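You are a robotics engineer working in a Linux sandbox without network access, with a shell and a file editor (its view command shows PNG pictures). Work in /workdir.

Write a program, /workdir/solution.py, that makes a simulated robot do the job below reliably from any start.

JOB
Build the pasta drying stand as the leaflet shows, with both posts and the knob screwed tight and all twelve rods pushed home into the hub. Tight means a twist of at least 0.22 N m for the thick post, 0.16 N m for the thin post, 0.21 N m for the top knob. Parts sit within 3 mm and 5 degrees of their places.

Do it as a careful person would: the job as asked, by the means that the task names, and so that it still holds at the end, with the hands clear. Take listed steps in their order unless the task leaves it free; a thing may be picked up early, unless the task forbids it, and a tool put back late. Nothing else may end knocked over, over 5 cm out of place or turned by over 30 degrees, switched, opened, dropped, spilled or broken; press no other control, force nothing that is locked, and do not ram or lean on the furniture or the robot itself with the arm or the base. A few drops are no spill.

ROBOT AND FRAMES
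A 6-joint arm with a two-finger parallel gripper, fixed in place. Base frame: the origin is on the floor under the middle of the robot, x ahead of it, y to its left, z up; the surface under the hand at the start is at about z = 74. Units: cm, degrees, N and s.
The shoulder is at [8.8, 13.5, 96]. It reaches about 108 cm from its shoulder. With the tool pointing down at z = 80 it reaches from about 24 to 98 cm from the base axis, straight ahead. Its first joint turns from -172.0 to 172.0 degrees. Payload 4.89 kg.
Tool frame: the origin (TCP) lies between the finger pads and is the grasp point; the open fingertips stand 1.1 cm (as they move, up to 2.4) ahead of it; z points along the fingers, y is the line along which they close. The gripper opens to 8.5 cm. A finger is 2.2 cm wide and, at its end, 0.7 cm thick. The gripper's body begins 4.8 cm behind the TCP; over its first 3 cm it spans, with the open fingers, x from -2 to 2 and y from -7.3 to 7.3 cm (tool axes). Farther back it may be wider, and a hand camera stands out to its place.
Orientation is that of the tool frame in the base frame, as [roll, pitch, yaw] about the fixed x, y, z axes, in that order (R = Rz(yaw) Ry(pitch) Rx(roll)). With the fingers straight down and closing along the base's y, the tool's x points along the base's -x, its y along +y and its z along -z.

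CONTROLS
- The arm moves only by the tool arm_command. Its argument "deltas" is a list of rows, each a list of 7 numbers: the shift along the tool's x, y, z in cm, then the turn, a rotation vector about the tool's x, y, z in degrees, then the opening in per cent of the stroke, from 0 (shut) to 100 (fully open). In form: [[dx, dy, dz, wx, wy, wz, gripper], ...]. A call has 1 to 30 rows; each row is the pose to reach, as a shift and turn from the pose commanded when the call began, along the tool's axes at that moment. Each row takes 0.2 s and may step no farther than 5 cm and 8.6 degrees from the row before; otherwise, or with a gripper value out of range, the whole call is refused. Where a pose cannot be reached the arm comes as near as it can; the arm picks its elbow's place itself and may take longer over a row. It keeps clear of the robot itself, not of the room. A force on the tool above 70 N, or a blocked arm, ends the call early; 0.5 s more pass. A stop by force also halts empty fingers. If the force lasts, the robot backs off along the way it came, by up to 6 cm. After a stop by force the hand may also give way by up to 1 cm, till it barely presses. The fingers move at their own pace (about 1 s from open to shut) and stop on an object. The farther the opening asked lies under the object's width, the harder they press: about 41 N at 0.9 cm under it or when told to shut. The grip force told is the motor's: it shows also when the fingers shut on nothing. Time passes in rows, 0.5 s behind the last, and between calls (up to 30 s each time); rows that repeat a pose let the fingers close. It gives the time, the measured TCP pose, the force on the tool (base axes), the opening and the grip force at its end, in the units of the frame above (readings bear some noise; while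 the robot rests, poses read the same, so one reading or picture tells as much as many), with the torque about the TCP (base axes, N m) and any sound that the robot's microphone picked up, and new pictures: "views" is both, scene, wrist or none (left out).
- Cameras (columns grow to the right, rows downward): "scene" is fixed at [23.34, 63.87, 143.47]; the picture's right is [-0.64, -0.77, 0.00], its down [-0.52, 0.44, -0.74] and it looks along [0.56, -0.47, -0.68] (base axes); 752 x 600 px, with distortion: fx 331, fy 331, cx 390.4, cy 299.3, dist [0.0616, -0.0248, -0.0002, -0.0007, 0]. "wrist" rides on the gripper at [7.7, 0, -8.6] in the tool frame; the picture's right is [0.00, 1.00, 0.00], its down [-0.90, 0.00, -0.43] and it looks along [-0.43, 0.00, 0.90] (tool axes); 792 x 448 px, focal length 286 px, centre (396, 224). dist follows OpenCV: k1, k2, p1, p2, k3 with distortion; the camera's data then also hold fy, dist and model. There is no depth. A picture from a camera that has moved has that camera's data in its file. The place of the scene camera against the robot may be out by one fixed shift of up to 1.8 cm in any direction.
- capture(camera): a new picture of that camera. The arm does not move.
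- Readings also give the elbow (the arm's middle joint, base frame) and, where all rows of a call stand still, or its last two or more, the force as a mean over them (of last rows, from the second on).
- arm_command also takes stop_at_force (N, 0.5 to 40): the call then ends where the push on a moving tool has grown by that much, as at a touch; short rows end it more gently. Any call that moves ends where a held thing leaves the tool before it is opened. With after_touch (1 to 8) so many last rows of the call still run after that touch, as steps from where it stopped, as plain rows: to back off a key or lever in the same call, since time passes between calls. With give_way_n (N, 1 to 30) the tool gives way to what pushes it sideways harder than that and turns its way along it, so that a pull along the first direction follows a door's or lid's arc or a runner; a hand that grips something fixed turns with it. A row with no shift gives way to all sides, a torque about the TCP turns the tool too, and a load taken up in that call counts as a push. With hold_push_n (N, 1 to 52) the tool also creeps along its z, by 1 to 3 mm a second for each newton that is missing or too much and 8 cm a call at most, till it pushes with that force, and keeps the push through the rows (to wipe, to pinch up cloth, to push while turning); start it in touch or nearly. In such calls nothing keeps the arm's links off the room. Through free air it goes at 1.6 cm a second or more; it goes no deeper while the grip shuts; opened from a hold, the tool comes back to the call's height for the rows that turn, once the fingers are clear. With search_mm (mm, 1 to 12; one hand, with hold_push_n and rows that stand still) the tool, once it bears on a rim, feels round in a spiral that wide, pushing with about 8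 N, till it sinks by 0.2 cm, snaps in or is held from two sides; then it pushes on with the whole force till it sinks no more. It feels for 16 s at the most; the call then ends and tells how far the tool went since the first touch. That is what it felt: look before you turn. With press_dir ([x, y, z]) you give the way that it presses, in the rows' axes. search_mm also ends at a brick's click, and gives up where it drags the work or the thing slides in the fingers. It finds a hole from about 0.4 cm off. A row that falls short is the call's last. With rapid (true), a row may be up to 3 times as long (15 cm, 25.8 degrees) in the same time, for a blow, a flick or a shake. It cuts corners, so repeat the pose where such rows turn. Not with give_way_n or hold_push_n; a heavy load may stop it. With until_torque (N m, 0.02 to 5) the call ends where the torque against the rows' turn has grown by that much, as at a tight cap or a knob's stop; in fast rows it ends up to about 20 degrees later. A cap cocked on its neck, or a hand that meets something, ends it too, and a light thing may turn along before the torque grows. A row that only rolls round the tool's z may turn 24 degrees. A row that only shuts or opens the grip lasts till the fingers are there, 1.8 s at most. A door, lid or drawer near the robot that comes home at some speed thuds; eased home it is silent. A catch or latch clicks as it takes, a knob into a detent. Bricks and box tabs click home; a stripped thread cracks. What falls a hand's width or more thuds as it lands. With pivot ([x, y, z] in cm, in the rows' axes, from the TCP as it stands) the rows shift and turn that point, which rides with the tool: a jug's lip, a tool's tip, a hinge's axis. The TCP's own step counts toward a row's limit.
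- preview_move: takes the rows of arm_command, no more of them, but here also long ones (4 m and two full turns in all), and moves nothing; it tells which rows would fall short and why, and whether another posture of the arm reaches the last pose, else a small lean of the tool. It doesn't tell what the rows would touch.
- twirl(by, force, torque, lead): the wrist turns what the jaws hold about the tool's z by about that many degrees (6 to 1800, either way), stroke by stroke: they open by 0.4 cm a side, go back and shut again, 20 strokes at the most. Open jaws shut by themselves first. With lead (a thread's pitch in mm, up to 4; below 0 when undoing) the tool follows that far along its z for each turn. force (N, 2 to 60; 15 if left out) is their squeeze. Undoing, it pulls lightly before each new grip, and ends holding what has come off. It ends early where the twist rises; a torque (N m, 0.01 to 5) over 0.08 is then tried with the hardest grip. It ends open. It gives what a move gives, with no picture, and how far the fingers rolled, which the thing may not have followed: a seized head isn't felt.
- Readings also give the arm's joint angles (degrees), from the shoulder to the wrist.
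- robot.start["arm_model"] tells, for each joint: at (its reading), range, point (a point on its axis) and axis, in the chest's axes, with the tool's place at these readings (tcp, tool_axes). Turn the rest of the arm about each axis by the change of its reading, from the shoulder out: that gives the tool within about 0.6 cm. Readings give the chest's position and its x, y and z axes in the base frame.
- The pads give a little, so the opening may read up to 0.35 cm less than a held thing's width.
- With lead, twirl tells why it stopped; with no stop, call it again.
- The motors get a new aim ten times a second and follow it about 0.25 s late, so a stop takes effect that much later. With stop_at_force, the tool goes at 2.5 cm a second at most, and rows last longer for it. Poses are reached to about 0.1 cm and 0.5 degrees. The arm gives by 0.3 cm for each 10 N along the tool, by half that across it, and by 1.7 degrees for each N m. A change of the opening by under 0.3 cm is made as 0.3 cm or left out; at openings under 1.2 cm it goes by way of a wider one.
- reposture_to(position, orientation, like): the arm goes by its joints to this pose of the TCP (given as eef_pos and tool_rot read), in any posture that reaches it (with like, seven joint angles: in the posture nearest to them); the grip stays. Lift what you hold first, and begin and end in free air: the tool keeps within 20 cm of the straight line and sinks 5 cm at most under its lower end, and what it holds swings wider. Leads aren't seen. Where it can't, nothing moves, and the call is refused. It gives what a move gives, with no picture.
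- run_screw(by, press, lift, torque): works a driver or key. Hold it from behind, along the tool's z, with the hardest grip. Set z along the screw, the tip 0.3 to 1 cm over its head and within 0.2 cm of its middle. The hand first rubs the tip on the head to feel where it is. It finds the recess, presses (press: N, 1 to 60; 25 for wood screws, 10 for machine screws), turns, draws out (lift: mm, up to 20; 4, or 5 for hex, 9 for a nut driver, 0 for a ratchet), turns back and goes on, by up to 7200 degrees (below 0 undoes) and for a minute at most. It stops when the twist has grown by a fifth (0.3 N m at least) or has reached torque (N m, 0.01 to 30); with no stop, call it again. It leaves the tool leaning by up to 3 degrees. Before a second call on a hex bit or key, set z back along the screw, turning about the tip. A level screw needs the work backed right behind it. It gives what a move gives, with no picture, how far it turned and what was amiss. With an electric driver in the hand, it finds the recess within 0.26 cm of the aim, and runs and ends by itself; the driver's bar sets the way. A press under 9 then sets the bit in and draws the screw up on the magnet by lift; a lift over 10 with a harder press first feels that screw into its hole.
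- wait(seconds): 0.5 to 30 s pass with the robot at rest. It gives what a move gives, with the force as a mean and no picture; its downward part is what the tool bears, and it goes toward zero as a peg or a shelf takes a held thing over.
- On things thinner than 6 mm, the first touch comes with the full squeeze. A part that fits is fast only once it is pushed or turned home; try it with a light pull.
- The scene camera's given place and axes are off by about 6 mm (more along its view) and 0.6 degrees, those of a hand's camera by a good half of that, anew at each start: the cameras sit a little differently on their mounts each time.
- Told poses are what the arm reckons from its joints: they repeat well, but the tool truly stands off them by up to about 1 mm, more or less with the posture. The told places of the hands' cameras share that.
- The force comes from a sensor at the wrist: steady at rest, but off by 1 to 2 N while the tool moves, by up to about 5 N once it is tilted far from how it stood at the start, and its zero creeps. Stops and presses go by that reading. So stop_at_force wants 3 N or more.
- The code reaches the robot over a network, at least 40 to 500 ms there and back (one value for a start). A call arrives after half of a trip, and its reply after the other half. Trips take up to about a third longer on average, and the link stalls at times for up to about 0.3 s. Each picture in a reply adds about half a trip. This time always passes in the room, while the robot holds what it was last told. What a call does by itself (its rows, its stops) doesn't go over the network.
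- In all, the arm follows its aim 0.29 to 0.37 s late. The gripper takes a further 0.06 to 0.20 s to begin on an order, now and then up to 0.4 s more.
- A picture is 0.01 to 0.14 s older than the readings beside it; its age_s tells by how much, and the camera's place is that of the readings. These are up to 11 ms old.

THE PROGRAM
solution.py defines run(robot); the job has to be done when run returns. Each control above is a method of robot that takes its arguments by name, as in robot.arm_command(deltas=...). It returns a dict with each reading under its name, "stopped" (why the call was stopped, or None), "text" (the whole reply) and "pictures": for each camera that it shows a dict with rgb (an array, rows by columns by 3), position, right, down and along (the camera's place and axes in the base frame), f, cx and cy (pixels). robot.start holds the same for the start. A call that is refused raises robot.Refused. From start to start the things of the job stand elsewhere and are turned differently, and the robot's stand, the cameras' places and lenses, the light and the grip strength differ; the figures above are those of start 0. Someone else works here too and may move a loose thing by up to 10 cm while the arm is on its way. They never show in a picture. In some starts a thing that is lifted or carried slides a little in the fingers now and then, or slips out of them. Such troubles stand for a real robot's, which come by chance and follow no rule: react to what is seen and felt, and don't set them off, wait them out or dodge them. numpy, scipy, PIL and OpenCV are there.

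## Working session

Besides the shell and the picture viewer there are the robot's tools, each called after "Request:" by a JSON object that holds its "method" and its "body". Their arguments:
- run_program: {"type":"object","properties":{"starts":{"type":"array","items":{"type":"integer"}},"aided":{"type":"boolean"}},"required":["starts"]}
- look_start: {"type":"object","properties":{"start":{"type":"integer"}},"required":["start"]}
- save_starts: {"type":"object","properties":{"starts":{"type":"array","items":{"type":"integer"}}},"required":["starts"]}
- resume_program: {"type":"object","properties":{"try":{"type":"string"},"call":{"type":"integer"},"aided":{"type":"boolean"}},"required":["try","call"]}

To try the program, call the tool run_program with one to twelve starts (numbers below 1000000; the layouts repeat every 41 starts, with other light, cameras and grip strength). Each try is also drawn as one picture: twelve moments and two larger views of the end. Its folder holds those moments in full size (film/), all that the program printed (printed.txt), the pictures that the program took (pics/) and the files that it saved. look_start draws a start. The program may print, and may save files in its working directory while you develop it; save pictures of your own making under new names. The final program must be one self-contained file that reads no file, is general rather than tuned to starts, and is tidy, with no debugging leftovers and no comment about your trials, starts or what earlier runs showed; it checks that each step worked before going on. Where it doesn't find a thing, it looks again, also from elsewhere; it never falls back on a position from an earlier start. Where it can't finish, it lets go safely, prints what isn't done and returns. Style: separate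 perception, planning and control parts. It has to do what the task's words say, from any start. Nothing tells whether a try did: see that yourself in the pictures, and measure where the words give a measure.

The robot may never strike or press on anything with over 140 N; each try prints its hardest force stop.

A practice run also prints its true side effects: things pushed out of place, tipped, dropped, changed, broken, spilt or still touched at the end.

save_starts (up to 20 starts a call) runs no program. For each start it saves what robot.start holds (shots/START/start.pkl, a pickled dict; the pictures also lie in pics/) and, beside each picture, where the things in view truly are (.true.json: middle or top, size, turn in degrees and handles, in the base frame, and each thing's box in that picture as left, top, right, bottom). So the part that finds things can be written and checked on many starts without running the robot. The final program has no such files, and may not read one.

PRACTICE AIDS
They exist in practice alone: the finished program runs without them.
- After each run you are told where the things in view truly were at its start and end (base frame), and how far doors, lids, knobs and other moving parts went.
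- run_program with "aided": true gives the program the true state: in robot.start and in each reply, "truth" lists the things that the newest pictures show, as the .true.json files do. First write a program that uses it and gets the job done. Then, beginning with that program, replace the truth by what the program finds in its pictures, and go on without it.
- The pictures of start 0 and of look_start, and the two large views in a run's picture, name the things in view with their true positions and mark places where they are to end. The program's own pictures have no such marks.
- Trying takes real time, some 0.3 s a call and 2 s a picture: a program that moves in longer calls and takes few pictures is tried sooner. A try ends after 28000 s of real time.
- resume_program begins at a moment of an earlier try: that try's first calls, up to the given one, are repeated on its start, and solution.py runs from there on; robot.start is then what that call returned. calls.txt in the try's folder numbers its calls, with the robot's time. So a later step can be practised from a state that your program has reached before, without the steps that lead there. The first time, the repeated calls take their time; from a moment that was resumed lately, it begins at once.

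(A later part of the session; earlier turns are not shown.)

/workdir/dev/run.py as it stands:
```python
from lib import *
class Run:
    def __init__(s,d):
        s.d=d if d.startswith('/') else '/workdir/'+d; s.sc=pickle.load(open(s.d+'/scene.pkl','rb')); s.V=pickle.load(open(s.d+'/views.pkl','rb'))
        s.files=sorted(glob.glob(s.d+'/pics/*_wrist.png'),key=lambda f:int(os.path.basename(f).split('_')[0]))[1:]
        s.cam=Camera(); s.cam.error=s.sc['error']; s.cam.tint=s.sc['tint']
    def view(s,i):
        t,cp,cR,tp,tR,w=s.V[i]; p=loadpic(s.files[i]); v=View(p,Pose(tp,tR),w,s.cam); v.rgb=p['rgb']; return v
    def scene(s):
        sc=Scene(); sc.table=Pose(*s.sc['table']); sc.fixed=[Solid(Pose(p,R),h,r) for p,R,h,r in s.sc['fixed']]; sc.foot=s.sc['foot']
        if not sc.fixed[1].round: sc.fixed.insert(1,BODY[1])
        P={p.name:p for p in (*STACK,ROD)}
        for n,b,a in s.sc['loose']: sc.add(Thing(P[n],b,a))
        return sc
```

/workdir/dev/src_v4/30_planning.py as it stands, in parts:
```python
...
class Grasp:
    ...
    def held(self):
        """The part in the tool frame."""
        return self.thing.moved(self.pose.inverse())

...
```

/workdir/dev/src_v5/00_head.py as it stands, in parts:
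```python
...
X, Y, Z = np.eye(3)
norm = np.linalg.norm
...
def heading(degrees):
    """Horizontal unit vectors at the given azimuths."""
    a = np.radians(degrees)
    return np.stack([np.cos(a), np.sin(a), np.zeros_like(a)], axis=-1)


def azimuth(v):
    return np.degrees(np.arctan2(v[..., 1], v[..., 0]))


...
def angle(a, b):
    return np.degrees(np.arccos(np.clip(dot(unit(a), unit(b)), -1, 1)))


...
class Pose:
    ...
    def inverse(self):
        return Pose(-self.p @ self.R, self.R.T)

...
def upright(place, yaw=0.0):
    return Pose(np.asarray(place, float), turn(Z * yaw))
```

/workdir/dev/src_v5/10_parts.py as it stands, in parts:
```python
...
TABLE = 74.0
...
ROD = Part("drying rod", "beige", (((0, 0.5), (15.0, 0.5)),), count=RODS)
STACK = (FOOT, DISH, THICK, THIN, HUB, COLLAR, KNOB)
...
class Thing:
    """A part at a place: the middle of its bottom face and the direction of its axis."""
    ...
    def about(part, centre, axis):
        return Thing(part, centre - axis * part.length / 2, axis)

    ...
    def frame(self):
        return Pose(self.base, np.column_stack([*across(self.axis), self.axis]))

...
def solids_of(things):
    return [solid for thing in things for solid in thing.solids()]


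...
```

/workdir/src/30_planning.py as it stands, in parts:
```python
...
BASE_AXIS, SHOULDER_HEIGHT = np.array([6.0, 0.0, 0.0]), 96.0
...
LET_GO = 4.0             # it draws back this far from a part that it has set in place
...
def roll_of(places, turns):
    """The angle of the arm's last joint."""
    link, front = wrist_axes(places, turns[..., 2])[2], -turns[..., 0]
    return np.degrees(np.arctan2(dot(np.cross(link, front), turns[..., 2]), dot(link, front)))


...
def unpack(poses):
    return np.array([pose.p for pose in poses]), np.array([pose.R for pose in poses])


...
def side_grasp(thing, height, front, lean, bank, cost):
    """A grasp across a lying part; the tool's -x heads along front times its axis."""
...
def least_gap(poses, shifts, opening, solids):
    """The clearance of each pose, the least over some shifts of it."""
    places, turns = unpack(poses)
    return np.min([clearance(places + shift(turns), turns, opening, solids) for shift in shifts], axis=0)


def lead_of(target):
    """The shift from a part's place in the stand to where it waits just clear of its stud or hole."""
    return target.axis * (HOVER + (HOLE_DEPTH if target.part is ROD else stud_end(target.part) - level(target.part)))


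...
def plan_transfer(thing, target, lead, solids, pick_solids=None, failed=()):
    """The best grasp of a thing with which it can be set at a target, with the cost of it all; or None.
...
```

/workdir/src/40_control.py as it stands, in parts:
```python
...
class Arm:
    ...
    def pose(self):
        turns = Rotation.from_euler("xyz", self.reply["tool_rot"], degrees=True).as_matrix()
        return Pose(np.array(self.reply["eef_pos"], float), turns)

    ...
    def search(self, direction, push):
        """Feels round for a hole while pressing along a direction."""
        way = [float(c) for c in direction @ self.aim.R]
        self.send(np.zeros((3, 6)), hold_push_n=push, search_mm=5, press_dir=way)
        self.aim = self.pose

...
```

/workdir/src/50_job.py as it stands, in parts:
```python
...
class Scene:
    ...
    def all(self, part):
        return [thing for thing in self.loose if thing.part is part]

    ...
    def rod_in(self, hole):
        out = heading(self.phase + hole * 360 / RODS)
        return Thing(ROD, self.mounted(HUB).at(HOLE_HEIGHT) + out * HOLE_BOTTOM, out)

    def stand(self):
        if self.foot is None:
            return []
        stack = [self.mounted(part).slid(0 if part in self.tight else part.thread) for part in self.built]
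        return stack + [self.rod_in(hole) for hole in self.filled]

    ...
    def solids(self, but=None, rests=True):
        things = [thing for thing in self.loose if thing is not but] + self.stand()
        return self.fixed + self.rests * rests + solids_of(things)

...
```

Request:
{"method": "run_program", "body": {"starts": [43,61,49,60,71,47,73,62,41,42,44,45]}}

```text
start 43: the program ran to its end; ended at 1128 s after 487 calls; force stops 0; side effects: none; picture: runs/038_start43/film.png
truly, at the start (base frame, cm): marble foot middle [62.5, -16.2, 76.2], turned -57.0 degrees; flour dish middle [102.1, -8.2, 75.2], turned -69.0 degrees; rod hub middle [44.2, -63.4, 75.8], turned -81.0 degrees; brass collar middle [57.0, -45.8, 74.5], turned 18.0 degrees; drying rod middle [81.6, 15.5, 76.1], turned -20.0 degrees; drying rod middle [80.5, 12.5, 76.1], turned -20.0 degrees; drying rod middle [79.4, 9.5, 76.1], turned -20.0 degrees; drying rod middle [78.3, 6.5, 76.1], turned -20.0 degrees; drying rod middle [77.2, 3.5, 76.1], turned -20.0 degrees; drying rod middle [76.1, 0.5, 76.1], turned -20.0 degrees; drying rod middle [35.6, -42.1, 76.1], turned -74.0 degrees; drying rod middle [32.6, -43.0, 76.1], turned -74.0 degrees; drying rod middle [29.5, -43.9, 76.1], turned -74.0 degrees; drying rod middle [26.4, -44.8, 76.1], turned -74.0 degrees; drying rod middle [23.3, -45.7, 76.1], turned -74.0 degrees; drying rod middle [20.3, -46.6, 76.1], turned -74.0 degrees
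truly, at the end (base frame, cm): marble foot middle [62.9, -16.1, 76.2], turned -60.0 degrees; flour dish middle [62.9, -16.1, 77.4], turned -88.0 degrees; rod hub middle [62.8, -16.1, 95.9], turned -42.0 degrees; brass collar middle [62.8, -16.1, 98.2], turned 48.0 degrees; drying rod middle [69.6, -8.6, 95.1], turned -132.0 degrees; drying rod middle [72.4, -13.0, 95.1], turned -162.0 degrees; drying rod middle [60.6, -26.0, 95.1], turned 77.0 degrees; drying rod middle [72.7, -18.2, 95.1], turned 168.0 degrees; drying rod middle [70.3, -22.9, 95.0], turned 137.0 degrees; drying rod middle [65.9, -25.7, 95.1], turned 108.0 degrees; drying rod middle [64.9, -6.2, 95.1], turned -102.0 degrees; drying rod middle [59.7, -6.5, 95.1], turned -72.0 degrees; drying rod middle [55.4, -9.2, 95.0], turned -43.0 degrees; drying rod middle [52.9, -13.9, 95.1], turned -13.0 degrees; drying rod middle [53.2, -19.1, 95.0], turned 17.0 degrees; drying rod middle [56.0, -23.6, 95.1], turned 48.0 degrees

start 61: the program ran to its end; ended at 1110 s after 551 calls; force stops 0; side effects: none; picture: runs/038_start61/film.png
truly, at the start (base frame, cm): marble foot middle [55.9, -32.4, 76.2], turned 133.0 degrees; flour dish middle [102.4, -0.8, 75.2], turned 78.0 degrees; rod hub middle [33.9, -70.9, 75.8], turned -76.0 degrees; brass collar middle [74.5, -28.2, 74.5], turned 46.0 degrees; drying rod middle [77.4, 6.8, 76.1], turned -34.0 degrees; drying rod middle [75.6, 4.1, 76.1], turned -34.0 degrees; drying rod middle [73.8, 1.5, 76.1], turned -34.0 degrees; drying rod middle [72.0, -1.1, 76.1], turned -34.0 degrees; drying rod middle [70.2, -3.8, 76.1], turned -34.0 degrees; drying rod middle [68.3, -6.4, 76.1], turned -34.0 degrees; drying rod middle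 [44.2, -41.6, 76.1], turned -36.0 degrees; drying rod middle [42.3, -44.2, 76.1], turned -36.0 degrees; drying rod middle [40.5, -46.8, 76.1], turned -36.0 degrees; drying rod middle [38.6, -49.4, 76.1], turned -36.0 degrees; drying rod middle [36.7, -52.0, 76.1], turned -36.0 degrees; drying rod middle [34.8, -54.6, 76.1], turned -36.0 degrees
truly, at the end (base frame, cm): marble foot middle [55.9, -32.4, 76.2], turned 133.0 degrees; flour dish middle [56.0, -32.4, 77.4], turned 37.0 degrees; rod hub middle [56.0, -32.5, 95.9], turned -52.0 degrees; brass collar middle [56.0, -32.4, 98.2], turned -1.0 degrees; drying rod middle [59.9, -23.1, 95.1], turned -113.0 degrees; drying rod middle [54.7, -22.4, 95.1], turned -82.0 degrees; drying rod middle [49.8, -24.4, 95.1], turned -52.0 degrees; drying rod middle [46.6, -28.6, 95.1], turned -23.0 degrees; drying rod middle [46.0, -33.8, 95.0], turned 8.0 degrees; drying rod middle [52.2, -41.9, 95.1], turned 68.0 degrees; drying rod middle [65.4, -36.2, 95.1], turned 158.0 degrees; drying rod middle [62.2, -40.5, 95.1], turned -52.0 degrees; drying rod middle [66.0, -31.1, 95.1], turned -172.0 degrees; drying rod middle [57.3, -42.5, 95.1], turned 98.0 degrees; drying rod middle [64.0, -26.2, 95.0], turned -142.0 degrees; drying rod middle [48.0, -38.7, 95.1], turned 38.0 degrees
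Trying again: a move was stopped: stopped in row 24: the held thing left the tool; the commanded pose is now the measured one.
Trying again: a move was stopped: stopped in row 12: the held thing left the tool; the commanded pose is now the measured one.
Trying again: a move was stopped: stopped in row 3: the held thing left the tool; the commanded pose is now the measured one.

start 49: the program ran to its end; ended at 1205 s after 509 calls; force stops 0; side effects: none; picture: runs/038_start49/film.png
truly, at the start (base frame, cm): marble foot middle [54.2, -21.2, 76.2], turned 145.0 degrees; flour dish middle [85.3, -20.5, 75.2], turned -127.0 degrees; rod hub middle [38.8, -79.4, 75.8], turned 171.0 degrees; brass collar middle [69.8, -26.2, 74.5], turned -158.0 degrees; drying rod middle [74.4, 6.9, 76.1], turned -24.0 degrees; drying rod middle [73.1, 3.9, 76.1], turned -24.0 degrees; drying rod middle [71.8, 1.0, 76.1], turned -24.0 degrees; drying rod middle [70.4, -1.9, 76.1], turned -24.0 degrees; drying rod middle [69.1, -4.8, 76.1], turned -24.0 degrees; drying rod middle [67.8, -7.7, 76.1], turned -24.0 degrees; drying rod middle [39.4, -37.8, 76.1], turned -61.0 degrees; drying rod middle [36.6, -39.4, 76.1], turned -61.0 degrees; drying rod middle [33.8, -40.9, 76.1], turned -61.0 degrees; drying rod middle [31.0, -42.4, 76.1], turned -61.0 degrees; drying rod middle [28.2, -44.0, 76.1], turned -61.0 degrees; drying rod middle [25.3, -45.5, 76.1], turned -61.0 degrees
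truly, at the end (base frame, cm): marble foot middle [54.1, -21.1, 76.2], turned 145.0 degrees; flour dish middle [54.2, -21.1, 77.4], turned -150.0 degrees; rod hub middle [54.2, -21.2, 95.9], turned -152.0 degrees; brass collar middle [54.2, -21.2, 98.2], turned -163.0 degrees; drying rod middle [63.1, -16.4, 95.1], turned -152.0 degrees; drying rod middle [62.8, -26.5, 95.1], turned -32.0 degrees; drying rod middle [53.8, -31.3, 95.0], turned 88.0 degrees; drying rod middle [45.3, -26.0, 95.0], turned 28.0 degrees; drying rod middle [44.0, -20.9, 95.0], turned -2.0 degrees; drying rod middle [45.6, -15.7, 95.1], turned -33.0 degrees; drying rod middle [49.4, -12.3, 95.0], turned -62.0 degrees; drying rod middle [54.5, -11.1, 95.1], turned -92.0 degrees; drying rod middle [48.8, -29.8, 95.1], turned 58.0 degrees; drying rod middle [59.0, -30.1, 95.1], turned 118.0 degrees; drying rod middle [64.3, -21.5, 95.1], turned 178.0 degrees; drying rod middle [59.5, -12.6, 95.1], turned -122.0 degrees
Trying again: a move was stopped: stopped in row 15: the held thing left the tool; the commanded pose is now the measured one.
Trying again: a move was stopped: stopped in row 3: the held thing left the tool; the commanded pose is now the measured one.

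start 60: the program ran to its end; ended at 1160 s after 482 calls; force stops 0; side effects: none; picture: runs/038_start60/film.png
truly, at the start (base frame, cm): marble foot middle [57.2, -25.8, 76.2], turned 47.0 degrees; flour dish middle [91.7, -18.6, 75.2], turned -124.0 degrees; rod hub middle [44.0, -70.0, 75.8], turned -113.0 degrees; brass collar middle [79.5, -43.9, 74.5], turned -91.0 degrees; drying rod middle [75.9, 4.6, 76.1], turned -27.0 degrees; drying rod middle [74.5, 1.8, 76.1], turned -27.0 degrees; drying rod middle [73.0, -1.1, 76.1], turned -27.0 degrees; drying rod middle [71.5, -3.9, 76.1], turned -27.0 degrees; drying rod middle [70.0, -6.7, 76.1], turned -27.0 degrees; drying rod middle [68.6, -9.6, 76.1], turned -27.0 degrees; drying rod middle [34.4, -41.9, 76.1], turned -32.0 degrees; drying rod middle [32.7, -44.6, 76.1], turned -32.0 degrees; drying rod middle [31.0, -47.3, 76.1], turned -32.0 degrees; drying rod middle [29.3, -50.0, 76.1], turned -32.0 degrees; drying rod middle [27.6, -52.7, 76.1], turned -32.0 degrees; drying rod middle [25.9, -55.5, 76.1], turned -32.0 degrees
truly, at the end (base frame, cm): marble foot middle [57.2, -25.8, 76.2], turned 47.0 degrees; flour dish middle [57.2, -25.9, 77.4], turned -138.0 degrees; rod hub middle [57.1, -25.8, 95.9], turned -84.0 degrees; brass collar middle [57.2, -25.9, 98.2], turned -92.0 degrees; drying rod middle [51.2, -17.6, 95.1], turned -54.0 degrees; drying rod middle [61.2, -16.6, 95.1], turned -114.0 degrees; drying rod middle [52.8, -35.0, 95.1], turned 65.0 degrees; drying rod middle [58.0, -35.9, 95.1], turned 95.0 degrees; drying rod middle [66.3, -30.0, 95.1], turned 155.0 degrees; drying rod middle [63.0, -34.1, 95.1], turned 126.0 degrees; drying rod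 middle [67.2, -24.8, 95.1], turned -175.0 degrees; drying rod middle [65.3, -19.9, 95.1], turned -144.0 degrees; drying rod middle [56.2, -15.7, 95.1], turned -85.0 degrees; drying rod middle [47.9, -21.6, 95.1], turned -25.0 degrees; drying rod middle [47.0, -26.8, 95.1], turned 6.0 degrees; drying rod middle [48.8, -31.7, 95.1], turned 36.0 degrees

start 71: the program ran to its end; ended at 1344 s after 517 calls; force stops 0; side effects: none; picture: runs/038_start71/film.png
truly, at the start (base frame, cm): marble foot middle [69.5, -19.0, 76.2], turned 45.0 degrees; flour dish middle [110.2, -12.6, 75.2], turned 50.0 degrees; rod hub middle [68.4, -65.4, 75.8], turned 122.0 degrees; brass collar middle [101.6, -27.6, 74.5], turned -155.0 degrees; drying rod middle [97.0, 11.4, 76.1], turned -48.0 degrees; drying rod middle [94.6, 9.3, 76.1], turned -48.0 degrees; drying rod middle [92.2, 7.1, 76.1], turned -48.0 degrees; drying rod middle [89.9, 5.0, 76.1], turned -48.0 degrees; drying rod middle [87.5, 2.8, 76.1], turned -48.0 degrees; drying rod middle [85.1, 0.7, 76.1], turned -48.0 degrees; drying rod middle [46.6, -34.8, 76.1], turned -6.0 degrees; drying rod middle [46.3, -38.0, 76.1], turned -6.0 degrees; drying rod middle [45.9, -41.2, 76.1], turned -6.0 degrees; drying rod middle [45.6, -44.4, 76.1], turned -6.0 degrees; drying rod middle [45.3, -47.6, 76.1], turned -6.0 degrees; drying rod middle [45.0, -50.7, 76.1], turned -6.0 degrees
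truly, at the end (base frame, cm): marble foot middle [69.5, -19.0, 76.2], turned 45.0 degrees; flour dish middle [69.5, -19.1, 77.4], turned 34.0 degrees; rod hub middle [69.5, -19.1, 95.9], turned 131.0 degrees; brass collar middle [69.5, -19.1, 98.2], turned -165.0 degrees; drying rod middle [61.8, -25.6, 95.1], turned -140.0 degrees; drying rod middle [60.0, -15.7, 95.1], turned 161.0 degrees; drying rod middle [67.6, -9.1, 95.1], turned 101.0 degrees; drying rod middle [66.2, -28.6, 95.1], turned 70.0 degrees; drying rod middle [71.4, -29.0, 95.1], turned 101.0 degrees; drying rod middle [76.0, -26.8, 95.1], turned -50.0 degrees; drying rod middle [79.1, -22.3, 95.1], turned -18.0 degrees; drying rod middle [79.5, -17.2, 95.1], turned 11.0 degrees; drying rod middle [77.2, -12.5, 95.1], turned 40.0 degrees; drying rod middle [72.9, -9.5, 95.1], turned -109.0 degrees; drying rod middle [62.9, -11.4, 95.1], turned -50.0 degrees; drying rod middle [59.6, -20.9, 95.1], turned 11.0 degrees

start 47: the program ran to its end; ended at 1003 s after 460 calls; force stops 0; side effects: none; picture: runs/038_start47/film.png
truly, at the start (base frame, cm): marble foot middle [43.0, -19.8, 76.2], turned -51.0 degrees; flour dish middle [89.7, -12.7, 75.2], turned -45.0 degrees; rod hub middle [33.6, -74.3, 75.8], turned 49.0 degrees; brass collar middle [65.6, -33.3, 74.5], turned -7.0 degrees; drying rod middle [77.5, 9.3, 76.1], turned -79.0 degrees; drying rod middle [74.4, 8.6, 76.1], turned -79.0 degrees; drying rod middle [71.2, 8.0, 76.1], turned -79.0 degrees; drying rod middle [68.1, 7.4, 76.1], turned -79.0 degrees; drying rod middle [65.0, 6.8, 76.1], turned -79.0 degrees; drying rod middle [61.8, 6.2, 76.1], turned -79.0 degrees; drying rod middle [38.1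, -40.9, 76.1], turned -41.0 degrees; drying rod middle [36.0, -43.3, 76.1], turned -41.0 degrees; drying rod middle [33.9, -45.7, 76.1], turned -41.0 degrees; drying rod middle [31.8, -48.1, 76.1], turned -41.0 degrees; drying rod middle [29.7, -50.6, 76.1], turned -41.0 degrees; drying rod middle [27.6, -53.0, 76.1], turned -41.0 degrees
truly, at the end (base frame, cm): marble foot middle [42.9, -19.8, 76.2], turned -51.0 degrees; flour dish middle [43.0, -19.9, 77.4], turned -82.0 degrees; rod hub middle [43.0, -19.9, 95.9], turned 74.0 degrees; brass collar middle [43.0, -19.8, 98.2], turned -22.0 degrees; drying rod middle [50.3, -12.8, 95.1], turned -136.0 degrees; drying rod middle [52.8, -17.5, 95.1], turned -167.0 degrees; drying rod middle [52.7, -22.7, 95.1], turned 164.0 degrees; drying rod middle [49.9, -27.3, 95.0], turned -47.0 degrees; drying rod middle [40.1, -29.6, 95.1], turned -106.0 degrees; drying rod middle [35.7, -26.9, 95.1], turned -136.0 degrees; drying rod middle [36.0, -12.6, 95.1], turned -46.0 degrees; drying rod middle [33.3, -17.0, 95.1], turned -16.0 degrees; drying rod middle [40.6, -10.0, 95.1], turned -76.0 degrees; drying rod middle [33.2, -22.3, 95.1], turned 14.0 degrees; drying rod middle [45.9, -10.2, 95.0], turned -106.0 degrees; drying rod middle [45.4, -29.7, 95.0], turned 104.0 degrees

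start 73: the program ran to its end; ended at 983 s after 467 calls; force stops 0; side effects: none; picture: runs/038_start73/film.png
truly, at the start (base frame, cm): marble foot middle [84.3, -36.6, 76.2], turned -115.0 degrees; flour dish middle [104.9, -23.4, 75.2], turned 39.0 degrees; rod hub middle [75.1, -56.1, 75.8], turned 47.0 degrees; brass collar middle [74.7, -4.3, 74.5], turned 114.0 degrees; drying rod middle [96.1, 2.0, 76.1], turned -38.0 degrees; drying rod middle [94.1, -0.5, 76.1], turned -38.0 degrees; drying rod middle [92.1, -3.0, 76.1], turned -38.0 degrees; drying rod middle [90.1, -5.6, 76.1], turned -38.0 degrees; drying rod middle [88.1, -8.1, 76.1], turned -38.0 degrees; drying rod middle [86.1, -10.6, 76.1], turned -38.0 degrees; drying rod middle [59.7, -43.6, 76.1], turned -40.0 degrees; drying rod middle [57.6, -46.1, 76.1], turned -40.0 degrees; drying rod middle [55.5, -48.5, 76.1], turned -40.0 degrees; drying rod middle [53.5, -50.9, 76.1], turned -40.0 degrees; drying rod middle [51.4, -53.4, 76.1], turned -40.0 degrees; drying rod middle [49.3, -55.8, 76.1], turned -40.0 degrees
truly, at the end (base frame, cm): marble foot middle [84.3, -36.6, 76.2], turned -115.0 degrees; flour dish middle [84.3, -36.6, 77.4], turned 30.0 degrees; rod hub middle [84.4, -36.7, 95.9], turned 58.0 degrees; brass collar middle [84.2, -36.6, 98.2], turned 90.0 degrees; drying rod middle [96.1, 2.0, 76.1], turned -38.0 degrees; drying rod middle [93.4, -32.1, 95.1], turned 27.0 degrees; drying rod middle [84.8, -26.5, 95.0], turned -92.0 degrees; drying rod middle [75.8, -31.2, 95.0], turned -32.0 degrees; drying rod middle [75.4, -41.3, 95.1], turned 28.0 degrees; drying rod middle [84.1, -46.8, 95.0], turned 89.0 degrees; drying rod middle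 [89.0, -45.6, 95.1], turned 117.0 degrees; drying rod middle [78.9, -45.2, 95.1], turned 57.0 degrees; drying rod middle [74.3, -36.3, 95.0], turned -2.0 degrees; drying rod middle [79.6, -27.7, 95.1], turned -62.0 degrees; drying rod middle [89.9, -28.2, 95.1], turned -123.0 degrees; drying rod middle [94.5, -37.1, 95.1], turned 178.0 degrees
Trying again: the flour dish is not between the fingers.
Not finished, as no rod can be brought to the next hole: 1 rods not home.

start 62: the program ran to its end; ended at 1054 s after 480 calls; force stops 0; side effects: none; picture: runs/038_start62/film.png
truly, at the start (base frame, cm): marble foot middle [46.5, -15.4, 76.2], turned -110.0 degrees; flour dish middle [79.4, -16.1, 75.2], turned -147.0 degrees; rod hub middle [48.5, -61.5, 75.8], turned 80.0 degrees; brass collar middle [92.3, -10.4, 74.5], turned 56.0 degrees; drying rod middle [75.6, 12.5, 76.1], turned -32.0 degrees; drying rod middle [73.9, 9.8, 76.1], turned -32.0 degrees; drying rod middle [72.2, 7.1, 76.1], turned -32.0 degrees; drying rod middle [70.5, 4.4, 76.1], turned -32.0 degrees; drying rod middle [68.8, 1.7, 76.1], turned -32.0 degrees; drying rod middle [67.1, -1.0, 76.1], turned -32.0 degrees; drying rod middle [33.0, -32.3, 76.1], turned -31.0 degrees; drying rod middle [31.4, -35.1, 76.1], turned -31.0 degrees; drying rod middle [29.7, -37.8, 76.1], turned -31.0 degrees; drying rod middle [28.1, -40.6, 76.1], turned -31.0 degrees; drying rod middle [26.4, -43.3, 76.1], turned -31.0 degrees; drying rod middle [24.8, -46.1, 76.1], turned -31.0 degrees
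truly, at the end (base frame, cm): marble foot middle [46.5, -15.4, 76.2], turned -110.0 degrees; flour dish middle [46.5, -15.5, 77.4], turned -171.0 degrees; rod hub middle [46.4, -15.4, 95.9], turned 102.0 degrees; brass collar middle [46.4, -15.5, 98.2], turned 21.0 degrees; drying rod middle [54.0, -8.7, 95.1], turned -139.0 degrees; drying rod middle [56.3, -13.3, 95.1], turned -168.0 degrees; drying rod middle [53.1, -23.0, 95.1], turned 131.0 degrees; drying rod middle [43.2, -25.0, 95.1], turned 72.0 degrees; drying rod middle [49.6, -5.8, 95.1], turned -108.0 degrees; drying rod middle [44.4, -5.5, 95.1], turned -79.0 degrees; drying rod middle [39.7, -7.9, 95.1], turned -48.0 degrees; drying rod middle [36.8, -12.2, 95.1], turned -18.0 degrees; drying rod middle [36.5, -17.4, 95.1], turned 11.0 degrees; drying rod middle [38.8, -22.1, 95.1], turned 42.0 degrees; drying rod middle [48.4, -25.3, 95.1], turned 102.0 degrees; drying rod middle [56.0, -18.6, 95.1], turned -19.0 degrees

start 41: the program ran to its end; ended at 1025 s after 495 calls; force stops 0; side effects: none; picture: runs/038_start41/film.png
truly, at the start (base frame, cm): marble foot middle [53.7, -18.9, 76.2], turned -44.0 degrees; flour dish middle [91.8, -22.0, 75.2], turned -131.0 degrees; rod hub middle [38.5, -66.7, 75.8], turned -179.0 degrees; brass collar middle [90.8, -0.5, 74.5], turned 166.0 degrees; drying rod middle [83.5, 10.8, 76.1], turned -67.0 degrees; drying rod middle [80.5, 9.6, 76.1], turned -67.0 degrees; drying rod middle [77.6, 8.4, 76.1], turned -67.0 degrees; drying rod middle [74.6, 7.1, 76.1], turned -67.0 degrees; drying rod middle [71.7, 5.9, 76.1], turned -67.0 degrees; drying rod middle [68.7, 4.7, 76.1], turned -67.0 degrees; drying rod middle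 [41.8, -35.2, 76.1], turned -38.0 degrees; drying rod middle [39.8, -37.8, 76.1], turned -38.0 degrees; drying rod middle [37.8, -40.3, 76.1], turned -38.0 degrees; drying rod middle [35.8, -42.8, 76.1], turned -38.0 degrees; drying rod middle [33.8, -45.3, 76.1], turned -38.0 degrees; drying rod middle [31.8, -47.8, 76.1], turned -38.0 degrees
truly, at the end (base frame, cm): marble foot middle [53.7, -18.7, 76.2], turned -49.0 degrees; flour dish middle [53.8, -18.7, 77.4], turned -155.0 degrees; rod hub middle [53.7, -18.7, 95.9], turned -160.0 degrees; brass collar middle [53.7, -18.7, 98.2], turned 134.0 degrees; drying rod middle [60.3, -11.0, 95.1], turned -131.0 degrees; drying rod middle [63.3, -15.3, 95.0], turned -160.0 degrees; drying rod middle [61.5, -25.2, 95.1], turned -40.0 degrees; drying rod middle [57.1, -28.2, 95.1], turned -71.0 degrees; drying rod middle [47.2, -26.4, 95.1], turned 50.0 degrees; drying rod middle [44.2, -22.1, 95.0], turned 20.0 degrees; drying rod middle [46.0, -12.1, 95.1], turned -40.0 degrees; drying rod middle [50.3, -9.1, 95.0], turned -71.0 degrees; drying rod middle [43.8, -16.9, 95.1], turned -10.0 degrees; drying rod middle [55.6, -8.7, 95.0], turned -100.0 degrees; drying rod middle [51.9, -28.6, 95.1], turned 80.0 degrees; drying rod middle [63.7, -20.5, 95.1], turned 170.0 degrees

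start 42: the program ran to its end; ended at 1122 s after 518 calls; force stops 0; side effects: none; picture: runs/038_start42/film.png
truly, at the start (base frame, cm): marble foot middle [68.0, -30.8, 76.2], turned 36.0 degrees; flour dish middle [91.5, -8.5, 75.2], turned -148.0 degrees; rod hub middle [48.0, -59.2, 75.8], turned -69.0 degrees; brass collar middle [70.5, -48.0, 74.5], turned 46.0 degrees; drying rod middle [80.2, 8.9, 76.1], turned -50.0 degrees; drying rod middle [77.7, 6.9, 76.1], turned -50.0 degrees; drying rod middle [75.2, 4.8, 76.1], turned -50.0 degrees; drying rod middle [72.8, 2.8, 76.1], turned -50.0 degrees; drying rod middle [70.3, 0.8, 76.1], turned -50.0 degrees; drying rod middle [67.8, -1.3, 76.1], turned -50.0 degrees; drying rod middle [44.2, -38.6, 76.1], turned -70.0 degrees; drying rod middle [41.2, -39.7, 76.1], turned -70.0 degrees; drying rod middle [38.2, -40.8, 76.1], turned -70.0 degrees; drying rod middle [35.2, -41.9, 76.1], turned -70.0 degrees; drying rod middle [32.2, -43.0, 76.1], turned -70.0 degrees; drying rod middle [29.2, -44.1, 76.1], turned -70.0 degrees
truly, at the end (base frame, cm): marble foot middle [68.0, -30.8, 76.2], turned 36.0 degrees; flour dish middle [68.0, -30.8, 77.4], turned -173.0 degrees; rod hub middle [68.1, -30.8, 95.9], turned -42.0 degrees; brass collar middle [67.9, -30.8, 98.2], turned 60.0 degrees; drying rod middle [70.0, -20.9, 95.1], turned -101.0 degrees; drying rod middle [60.5, -24.1, 95.1], turned -42.0 degrees; drying rod middle [58.4, -33.9, 95.1], turned 18.0 degrees; drying rod middle [61.3, -38.4, 95.1], turned 48.0 degrees; drying rod middle [66.0, -40.7, 95.1], turned 78.0 degrees; drying rod middle [71.2, -40.4, 95.1], turned 108.0 degrees; drying rod middle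 [75.6, -37.6, 95.1], turned 137.0 degrees; drying rod middle [78.0, -32.8, 95.1], turned 168.0 degrees; drying rod middle [77.6, -27.6, 95.1], turned -162.0 degrees; drying rod middle [74.7, -23.2, 95.1], turned -131.0 degrees; drying rod middle [58.1, -28.8, 95.1], turned -12.0 degrees; drying rod middle [64.8, -21.2, 95.1], turned -72.0 degrees
Trying again: the rod hub is not between the fingers.
Trying again: a move was stopped: stopped in row 6: the held thing left the tool; the commanded pose is now the measured one.

start 44: the program ran to its end; ended at 1014 s after 471 calls; force stops 0; side effects: none; picture: runs/038_start44/film.png
truly, at the start (base frame, cm): marble foot middle [65.4, -27.6, 76.2], turned -17.0 degrees; flour dish middle [99.2, -13.5, 75.2], turned -124.0 degrees; rod hub middle [45.3, -60.4, 75.8], turned -15.0 degrees; brass collar middle [57.7, -12.4, 74.5], turned 131.0 degrees; drying rod middle [90.5, 16.0, 76.1], turned -40.0 degrees; drying rod middle [88.4, 13.5, 76.1], turned -40.0 degrees; drying rod middle [86.4, 11.0, 76.1], turned -40.0 degrees; drying rod middle [84.3, 8.6, 76.1], turned -40.0 degrees; drying rod middle [82.3, 6.1, 76.1], turned -40.0 degrees; drying rod middle [80.3, 3.6, 76.1], turned -40.0 degrees; drying rod middle [46.8, -38.8, 76.1], turned -69.0 degrees; drying rod middle [43.8, -40.0, 76.1], turned -69.0 degrees; drying rod middle [40.9, -41.1, 76.1], turned -69.0 degrees; drying rod middle [37.9, -42.3, 76.1], turned -69.0 degrees; drying rod middle [34.9, -43.4, 76.1], turned -69.0 degrees; drying rod middle [31.9, -44.5, 76.1], turned -69.0 degrees
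truly, at the end (base frame, cm): marble foot middle [65.4, -27.6, 76.2], turned -17.0 degrees; flour dish middle [65.4, -27.7, 77.4], turned -148.0 degrees; rod hub middle [65.4, -27.6, 95.9], turned 14.0 degrees; brass collar middle [65.5, -27.6, 98.2], turned 116.0 degrees; drying rod middle [68.1, -17.8, 95.1], turned -106.0 degrees; drying rod middle [72.7, -20.5, 95.1], turned -136.0 degrees; drying rod middle [62.9, -17.8, 95.1], turned -76.0 degrees; drying rod middle [58.4, -20.3, 95.1], turned -46.0 degrees; drying rod middle [55.7, -24.9, 95.1], turned -16.0 degrees; drying rod middle [58.2, -34.7, 95.1], turned 44.0 degrees; drying rod middle [75.2, -30.4, 95.1], turned 164.0 degrees; drying rod middle [72.4, -34.9, 95.1], turned 133.0 degrees; drying rod middle [67.9, -37.4, 95.1], turned 104.0 degrees; drying rod middle [75.2, -25.1, 95.1], turned -166.0 degrees; drying rod middle [62.7, -37.4, 95.1], turned 74.0 degrees; drying rod middle [55.6, -30.1, 95.1], turned 14.0 degrees

start 45: the program ran to its end; ended at 1188 s after 478 calls; force stops 0; side effects: none; picture: runs/038_start45/film.png
truly, at the start (base frame, cm): marble foot middle [63.4, -42.9, 76.2], turned -74.0 degrees; flour dish middle [92.9, -23.6, 75.2], turned -135.0 degrees; rod hub middle [41.8, -69.3, 75.8], turned -75.0 degrees; brass collar middle [104.4, -16.4, 74.5], turned -53.0 degrees; drying rod middle [83.5, -7.5, 76.1], turned -52.0 degrees; drying rod middle [80.9, -9.5, 76.1], turned -52.0 degrees; drying rod middle [78.4, -11.5, 76.1], turned -52.0 degrees; drying rod middle [75.9, -13.4, 76.1], turned -52.0 degrees; drying rod middle [73.4, -15.4, 76.1], turned -52.0 degrees; drying rod middle [70.8, -17.4, 76.1], turned -52.0 degrees;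 drying rod middle [41.9, -48.1, 76.1], turned -55.0 degrees; drying rod middle [39.3, -49.9, 76.1], turned -55.0 degrees; drying rod middle [36.7, -51.8, 76.1], turned -55.0 degrees; drying rod middle [34.1, -53.6, 76.1], turned -55.0 degrees; drying rod middle [31.5, -55.5, 76.1], turned -55.0 degrees; drying rod middle [28.9, -57.3, 76.1], turned -55.0 degrees
truly, at the end (base frame, cm): marble foot middle [63.4, -42.9, 76.2], turned -74.0 degrees; flour dish middle [63.4, -43.0, 77.4], turned -158.0 degrees; rod hub middle [63.4, -43.0, 95.9], turned -62.0 degrees; brass collar middle [63.4, -42.9, 98.2], turned -94.0 degrees; drying rod middle [68.7, -34.4, 95.1], turned -122.0 degrees; drying rod middle [63.7, -32.9, 95.1], turned -92.0 degrees; drying rod middle [54.8, -37.6, 95.1], turned -32.0 degrees; drying rod middle [54.5, -47.7, 95.1], turned 28.0 degrees; drying rod middle [58.0, -51.5, 95.1], turned 58.0 degrees; drying rod middle [63.1, -53.1, 95.1], turned 88.0 degrees; drying rod middle [71.9, -48.4, 95.1], turned 148.0 degrees; drying rod middle [68.2, -51.9, 95.1], turned 119.0 degrees; drying rod middle [73.5, -43.4, 95.1], turned 178.0 degrees; drying rod middle [72.3, -38.3, 95.1], turned -152.0 degrees; drying rod middle [53.3, -42.6, 95.1], turned -2.0 degrees; drying rod middle [58.6, -34.1, 95.1], turned -62.0 degrees
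```

```bash
cd /workdir; python3 dev/summ.py runs/038_*; grep -c leant runs/038_*/log.txt
```

```text
038_start41 t1025 push 12/12 short -0.12..0.04 ex -0.13..-0.02 minsup 0.93 b23:y0.5 tw 0.02 0.39 0.26 0.28 slid
038_start42 t1122 push 12/12 short -0.10..0.08 ex -0.18..-0.01 minsup 0.93 b22:y-0.6 tw 0.49 0.30 0.40 slid
      >> seek rod hub 
      !! put_on the rod hub is not between the fingers
       c142 t359 go/travel 17 [50.87,-49.98,93.5] e stopped in row 6: the held thing left the tool;  ['heard: thud']
      !! put_on a move was stopped: stopped in row 6: the held thi
      >> seek rod hub 
038_start43 t1128 push 12/12 short -0.17..-0.00 ex -0.23..-0.11 minsup 0.95 b-7:y0.3 tw 0.32 0.28 0.31 slid
038_start44 t1014 push 12/13 short -0.14..0.25 ex -0.18..0.11 minsup 0.88 b7:y-0.8 tw 0.40 0.29 0.43 slid
038_start45 t1188 push 12/12 short -0.09..0.16 ex -0.21..-0.07 minsup 0.87 tw 0.42 0.24 0.35 slid
038_start47 t1003 push 12/12 short -0.15..0.10 ex -0.16..-0.02 minsup 0.88 b23:y-0.8 tw 0.40 0.22 0.38 slid
038_start49 t1205 push 12/13 short -0.18..0.05 ex -0.20..-0.06 minsup 0.93 b-7:y-1.5 b0F:y-0.1 tw 0.45 0.34 0.50 slid
      >> shift top knob
       c34 t119 go/travel 15 [56.29,-44.28,80.13] e topped in row 15: the held thing left the tool; 
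      !! shift a move was stopped: stopped in row 15: the held thi
      >> seek top knob 
       c131 t381 pick/travel 3 [38.73,-79.34,81.73] stopped in row 3: the held thing left the tool;  
      !! put_on a move was stopped: stopped in row 3: the held thi
      >> seek rod hub 
038_start60 t1160 push 12/12 short -0.06..0.08 ex -0.18..-0.05 minsup 0.97 tw 0.43 0.28 0.30 slid
      >> shift thick post
038_start61 t1110 push 12/12 short -0.06..0.06 ex -0.17..-0.07 minsup 0.84 b0F:y0.1 tw 0.48 0.25 0.39 slid
      >> shift thick post 
      >> shift brass collar 
       c43 t146 go/travel 26 [18.29,-58.84,82.12] e stopped in row 24: the held thing left the tool; 
      !! shift a move was stopped: stopped in row 24: the held thi
      >> seek brass collar 
       c55 t178 go/travel 23 [56.18,-24.46,87.7] e  stopped in row 12: the held thing left the tool; 
      !! put_on a move was stopped: stopped in row 12: the held th
      >> seek thick post 
       c117 t316 pick/travel 3 [59.59,-54.78,87.09]  stopped in row 3: the held thing left the tool;  
      !! put_on a move was stopped: stopped in row 3: the held thi
      >> seek thin post 
038_start62 t1054 push 12/12 short -0.06..0.18 ex -0.18..0.01 minsup 0.90 b22:y-0.2 tw 0.30 0.23 0.36 slid
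      >> shift top knob 
038_start71 t1344 push 12/12 short -0.12..0.24 ex -0.26..-0.11 minsup 0.95 b-7:y1.1 tw 0.38 0.27 0.47 slid
      >> shift thick post 
      >> shift brass collar 
      >> shift top knob 
038_start73 t983 push 11/11 short -0.13..-0.00   tw 0.40 0.32 0.31 slid
      >> seek flour dish 
      !! put_on the flour dish is not between the fingers
runs/038_start41/log.txt:0
runs/038_start42/log.txt:0
runs/038_start43/log.txt:0
runs/038_start44/log.txt:0
runs/038_start45/log.txt:0
runs/038_start47/log.txt:0
runs/038_start49/log.txt:0
runs/038_start60/log.txt:0
runs/038_start61/log.txt:0
runs/038_start62/log.txt:0
runs/038_start71/log.txt:0
runs/038_start73/log.txt:0
```

View /workdir/runs/038_start73/film.png

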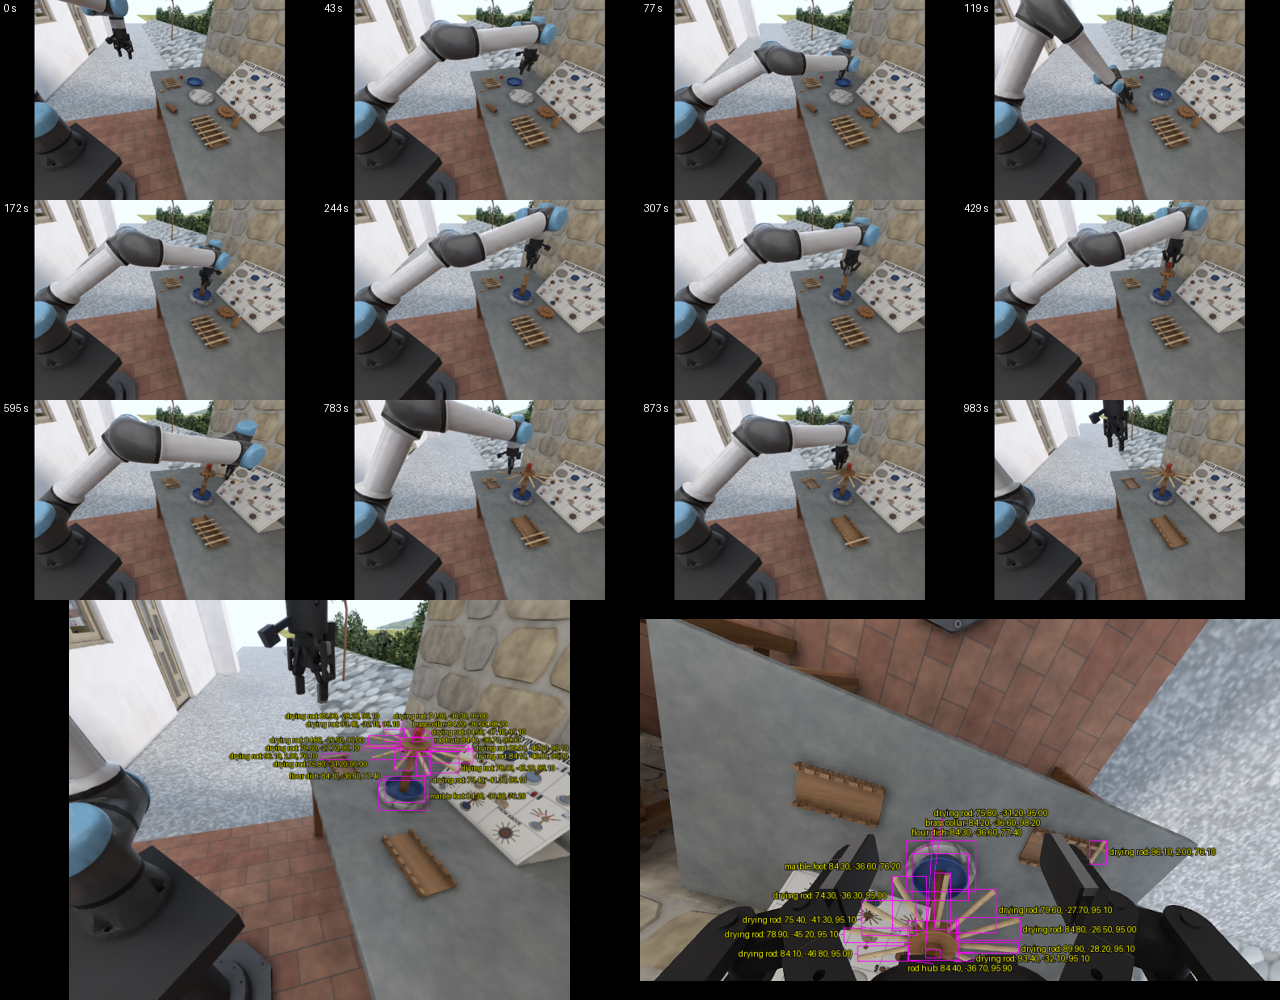

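```bash
cd /workdir; grep "push az\|phase" runs/038_start73/log.txt | cut -c1-60 | tr '\n' ';'; cd dev; cat > t11.py <<'E'
from run import *
r=Run('runs/038_start73'); sc=r.scene(); sc.built=list(STACK); sc.tight=set(STACK); sc.loose=sc.all(ROD)
import re; sc.phase=float(re.search(r'phase (\S+)',open(r.d+'/log.txt').read())[1])
rods=sorted(sc.loose,key=lambda t:norm(t.centre-sc.foot))
for rod in (rods[0],rods[-1]):
  sc.loose=[rod]
  for mode in ('alone','one','last'):
    out=[]
    for h in range(12):
        sc.filled={'alone':set(),'one':{(h+1)%12},'last':set(range(12))-{h}}[mode]
        t=sc.rod_in(h); g=plan_transfer(rod,t,lead_of(t),sc.solids(rod),sc.solids(rod,rests=False))
        out.append('%d:%s'%(azimuth(t.axis),'%.0f'%g.cost if g else '--'))
    print(mode,*out)
E
python3 t11.py
```

```text
  phase -2.26 [84.33,-36.58,74.];  push az -62 bank -15 front 1 True [-0.01,-0.1,-0.01];  push az -92 bank -23 front 1 True [-0.,0.09,0.08];  push az -122 bank 0 front 1 True [-0.02,-0.01,0.06];  push az -152 bank -0 front 1 True [-0.04,-0.01,0.01];  push az 178 bank 0 front 1 True [-0.09,0.06,0.04];  push az 148 bank 0 front 1 True [-0.13,-0.05,0.02];  push az 118 bank 0 front 1 True [-0.13,0.01,0.04];  push az 88 bank 0 front 1 True [-0.11,-0.04,0.03];  push az 58 bank 8 front 1 True [-0.08,-0.03,0.08];  push az 28 bank 8 front 1 True [-0.11,-0.07,0.02];  push az -2 bank 23 front 1 True [-0.06,-0.04,0.02];alone -2:15 27:6 57:5 87:1 117:0 147:0 177:0 -152:1 -122:2 -92:6 -62:12 -32:--
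one -2:29 27:14 57:6 87:1 117:0 147:0 177:0 -152:1 -122:2 -92:6 -62:12 -32:--
last -2:31 27:17 57:8 87:1 117:0 147:0 177:0 -152:1 -122:2 -92:14 -62:26 -32:--
alone -2:19 27:10 57:9 87:5 117:4 147:4 177:4 -152:4 -122:4 -92:8 -62:13 -32:--
one -2:33 27:18 57:10 87:5 117:4 147:4 177:4 -152:4 -122:4 -92:8 -62:13 -32:--
last -2:33 27:18 57:10 87:5 117:4 147:4 177:4 -152:4 -122:4 -92:13 -62:22 -32:--
```

```bash
cd /workdir/dev; cat > t12.py <<'E'
from run import *
r=Run('runs/038_start73'); sc=r.scene(); sc.built=list(STACK); sc.tight=set(STACK); sc.loose=[]
rod=Thing.about(ROD,np.array([55.,-20,76.1]),X)
sc.phase=-32.26; t=sc.rod_in(0); lead=lead_of(t)
groups={'stand':solids_of(sc.stand()),'leaflet':sc.fixed[3:],'wall':sc.fixed[2:3]}
print('leaflet',[ (s.pose.p.round(0)) for s in sc.fixed[3:]], 'foot',sc.foot)
for height,front,lean in product((3.9,5.2,6.3),(-1,1),(0,12,-12,22,-22,32,-32,42,-42)):
    g=side_grasp(rod,height,front,lean,0,0); hand=g.held.frame.inverse()
    first=azimuth(Z@t.frame.R)-azimuth(hand.R@(Z@g.pose.R))
    poses=[t.frame@upright(np.zeros(3),first+s)@hand for s in np.arange(-67.5,68,22.5)]
    line=''
    G={k:least_gap(poses,(lambda R:0,lambda R:lead,lambda R:-LET_GO*R[...,2]),g.opening,s) for k,s in groups.items()}
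    if max(G['stand'])>-9: print(height,front,lean,'stand',G['stand'].round(1),'leaf',G['leaflet'].round(1),'roll',roll_of(*unpack(poses))[3].round())
E
python3 t12.py
```

```text
leaflet [array([ 89., -66.,  86.]), array([ 95., -71.,  87.])] foot [ 84.32 -36.58  74.  ]
3.9 -1 -32 stand [-9.  -1.1 -9.  -9.  -9.  -1.1 -9. ] leaf [-9.  9. -9. -9. -9.  9. -9.] roll 178.0
3.9 -1 -42 stand [-1.9 -1.5 -3.  -9.  -9.  -1.5 -9. ] leaf [ 9.  9.  9. -9. -9.  9. -9.] roll 179.0
3.9 1 22 stand [-9.  -0.7 -2.3 -3.5 -2.3 -0.7 -9. ] leaf [-9.  9.  9.  9.  9.  9. -9.] roll -2.0
3.9 1 32 stand [-9.  -1.5 -2.1 -2.7 -2.1 -1.5 -9. ] leaf [-9.  9.  9.  9.  9.  9. -9.] roll -2.0
3.9 1 42 stand [-4.  -3.2 -3.  -3.4 -3.  -3.2 -9. ] leaf [ 9.  9.  9.  9.  9.  9. -9.] roll -1.0
5.2 -1 -32 stand [-9.  -0.4 -9.  -9.  -9.  -0.4 -9. ] leaf [-9.  9. -9. -9. -9.  9. -9.] roll 178.0
5.2 -1 -42 stand [-3.1 -0.9 -3.  -9.  -9.  -0.9 -9. ] leaf [ 9.  9.  9. -9. -9.  9. -9.] roll 179.0
5.2 1 22 stand [-9.  -9.  -9.  -3.5 -2.7 -0.4 -9. ] leaf [-9. -9. -9.  9.  9.  9. -9.] roll -2.0
5.2 1 32 stand [-9.  -1.7 -3.1 -4.  -3.1 -1.7 -9. ] leaf [-9.  9.  9.  9.  9.  9. -9.] roll -2.0
5.2 1 42 stand [-4.  -3.2 -3.4 -3.5 -3.4 -3.2 -9. ] leaf [ 9.  9.  9.  9.  9.  9. -9.] roll -1.0
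6.3 -1 -32 stand [-9.  -0.7 -9.  -9.  -9.   0.4 -9. ] leaf [-9.  9. -9. -9. -9.  9. -9.] roll 178.0
6.3 -1 -42 stand [-4.  -0.4 -2.7 -9.  -9.  -0.4 -9. ] leaf [ 9.  9.  9. -9. -9.  9. -9.] roll 179.0
6.3 1 22 stand [-9.  -9.  -9.  -9.  -2.7 -0.4 -9. ] leaf [-9. -9. -9. -9.  9.  9. -9.] roll -2.0
6.3 1 32 stand [-9.  -1.9 -3.6 -5.1 -3.6 -1.9 -9. ] leaf [-9.  9.  9.  9.  9.  9. -9.] roll -2.0
6.3 1 42 stand [-4.  -3.7 -3.8 -4.2 -3.8 -3.7 -9. ] leaf [ 9.  9.  9.  9.  9.  9. -9.] roll -1.0
```

```bash
cd /workdir/dev; cat > t13.py <<'E'
from run import *
r=Run('runs/038_start73'); sc=r.scene(); sc.built=list(STACK); sc.tight=set(STACK); sc.loose=[]
rod=Thing.about(ROD,np.array([55.,-20,76.1]),X)
b=azimuth(sc.foot-BASE_AXIS)
for R0 in (86.4,89):
 sc.foot=BASE_AXIS+heading(b)*R0+Z*TABLE
 for off in (-20,-10,0,10):
  sc.phase=b+off; t=sc.rod_in(0); lead=lead_of(t); S=solids_of(sc.stand()); res=[]
  for height,front,lean in product((4.2,5.2,6.3,7.4,8.5,10),(-1,1),range(-52,53,10)):
    g=side_grasp(rod,height,front,lean,0,0); hand=g.held.frame.inverse()
    first=azimuth(Z@t.frame.R)-azimuth(hand.R@(Z@g.pose.R)); spins=np.arange(-67.5,68,7.5)
    poses=[t.frame@upright(np.zeros(3),first+s)@hand for s in spins]
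    G=least_gap(poses,(lambda R:0,lambda R:lead,lambda R:-LET_GO*R[...,2]),g.opening,S)
    tilt=angle(unpack(poses)[1][...,2],-Z)
    res+=[(round(float(x),1),height,front,lean,float(s),int(a)) for x,s,a in zip(G,spins,tilt) if x>0.05 and a<70]
  print(R0,off,len(res),'best',sorted(res)[::-1][:2],'least tilt',sorted(res,key=lambda x:x[-1])[:3])
E
python3 t13.py
```

```text
86.4 -20 76 best [(4.1, 10, -1, -22, 37.5, 42), (3.9, 10, -1, -22, 45.0, 49)] least tilt [(0.8, 7.4, -1, -22, 7.5, 23), (0.2, 6.3, -1, -22, 15.0, 26), (1.0, 7.4, -1, -22, 15.0, 26)]
86.4 -10 30 best [(2.5, 10, -1, -32, 37.5, 47), (2.3, 10, -1, -32, 45.0, 53)] least tilt [(0.1, 7.4, -1, -32, 30.0, 42), (0.9, 8.5, -1, -32, 30.0, 42), (2.0, 10, -1, -32, 30.0, 42)]
86.4 0 16 best [(1.3, 10, -1, -32, -15.0, 35), (1.1, 10, -1, -32, -7.5, 32)] least tilt [(1.1, 10, -1, -32, -7.5, 32), (1.3, 10, -1, -32, -15.0, 35), (0.2, 5.2, -1, -22, -30.0, 36)]
86.4 10 38 best [(1.8, 7.4, -1, -22, -30.0, 36), (1.7, 7.4, -1, -22, -37.5, 42)] least tilt [(0.2, 6.3, -1, -22, -15.0, 26), (0.5, 6.3, -1, -22, -22.5, 31), (1.3, 7.4, -1, -22, -22.5, 31)]
89 -20 53 best [(3.1, 8.5, -1, -22, 45.0, 49), (2.9, 8.5, -1, -22, 52.5, 55)] least tilt [(0.5, 6.3, -1, -22, 22.5, 31), (0.2, 5.2, -1, -22, 30.0, 36), (1.0, 6.3, -1, -22, 30.0, 36)]
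89 -10 20 best [(1.7, 8.5, -1, -32, 45.0, 53), (1.4, 8.5, -1, -32, 52.5, 58)] least tilt [(0.1, 7.4, -1, -32, 30.0, 42), (0.9, 8.5, -1, -32, 30.0, 42), (0.1, 6.3, -1, -32, 37.5, 47)]
89 0 6 best [(0.9, 10, -1, -42, 37.5, 53), (0.7, 10, -1, -42, 45.0, 58)] least tilt [(0.1, 6.3, -1, -32, -37.5, 47), (0.4, 10, -1, -42, -30.0, 49), (0.4, 6.3, -1, -32, -45.0, 53)]
89 10 17 best [(1.1, 7.4, -1, -32, -45.0, 53), (1.0, 8.5, -1, -32, -37.5, 47)] least tilt [(0.2, 5.2, -1, -22, -30.0, 36), (0.4, 8.5, -1, -32, -22.5, 38), (0.1, 5.2, -1, -22, -37.5, 42)]
```

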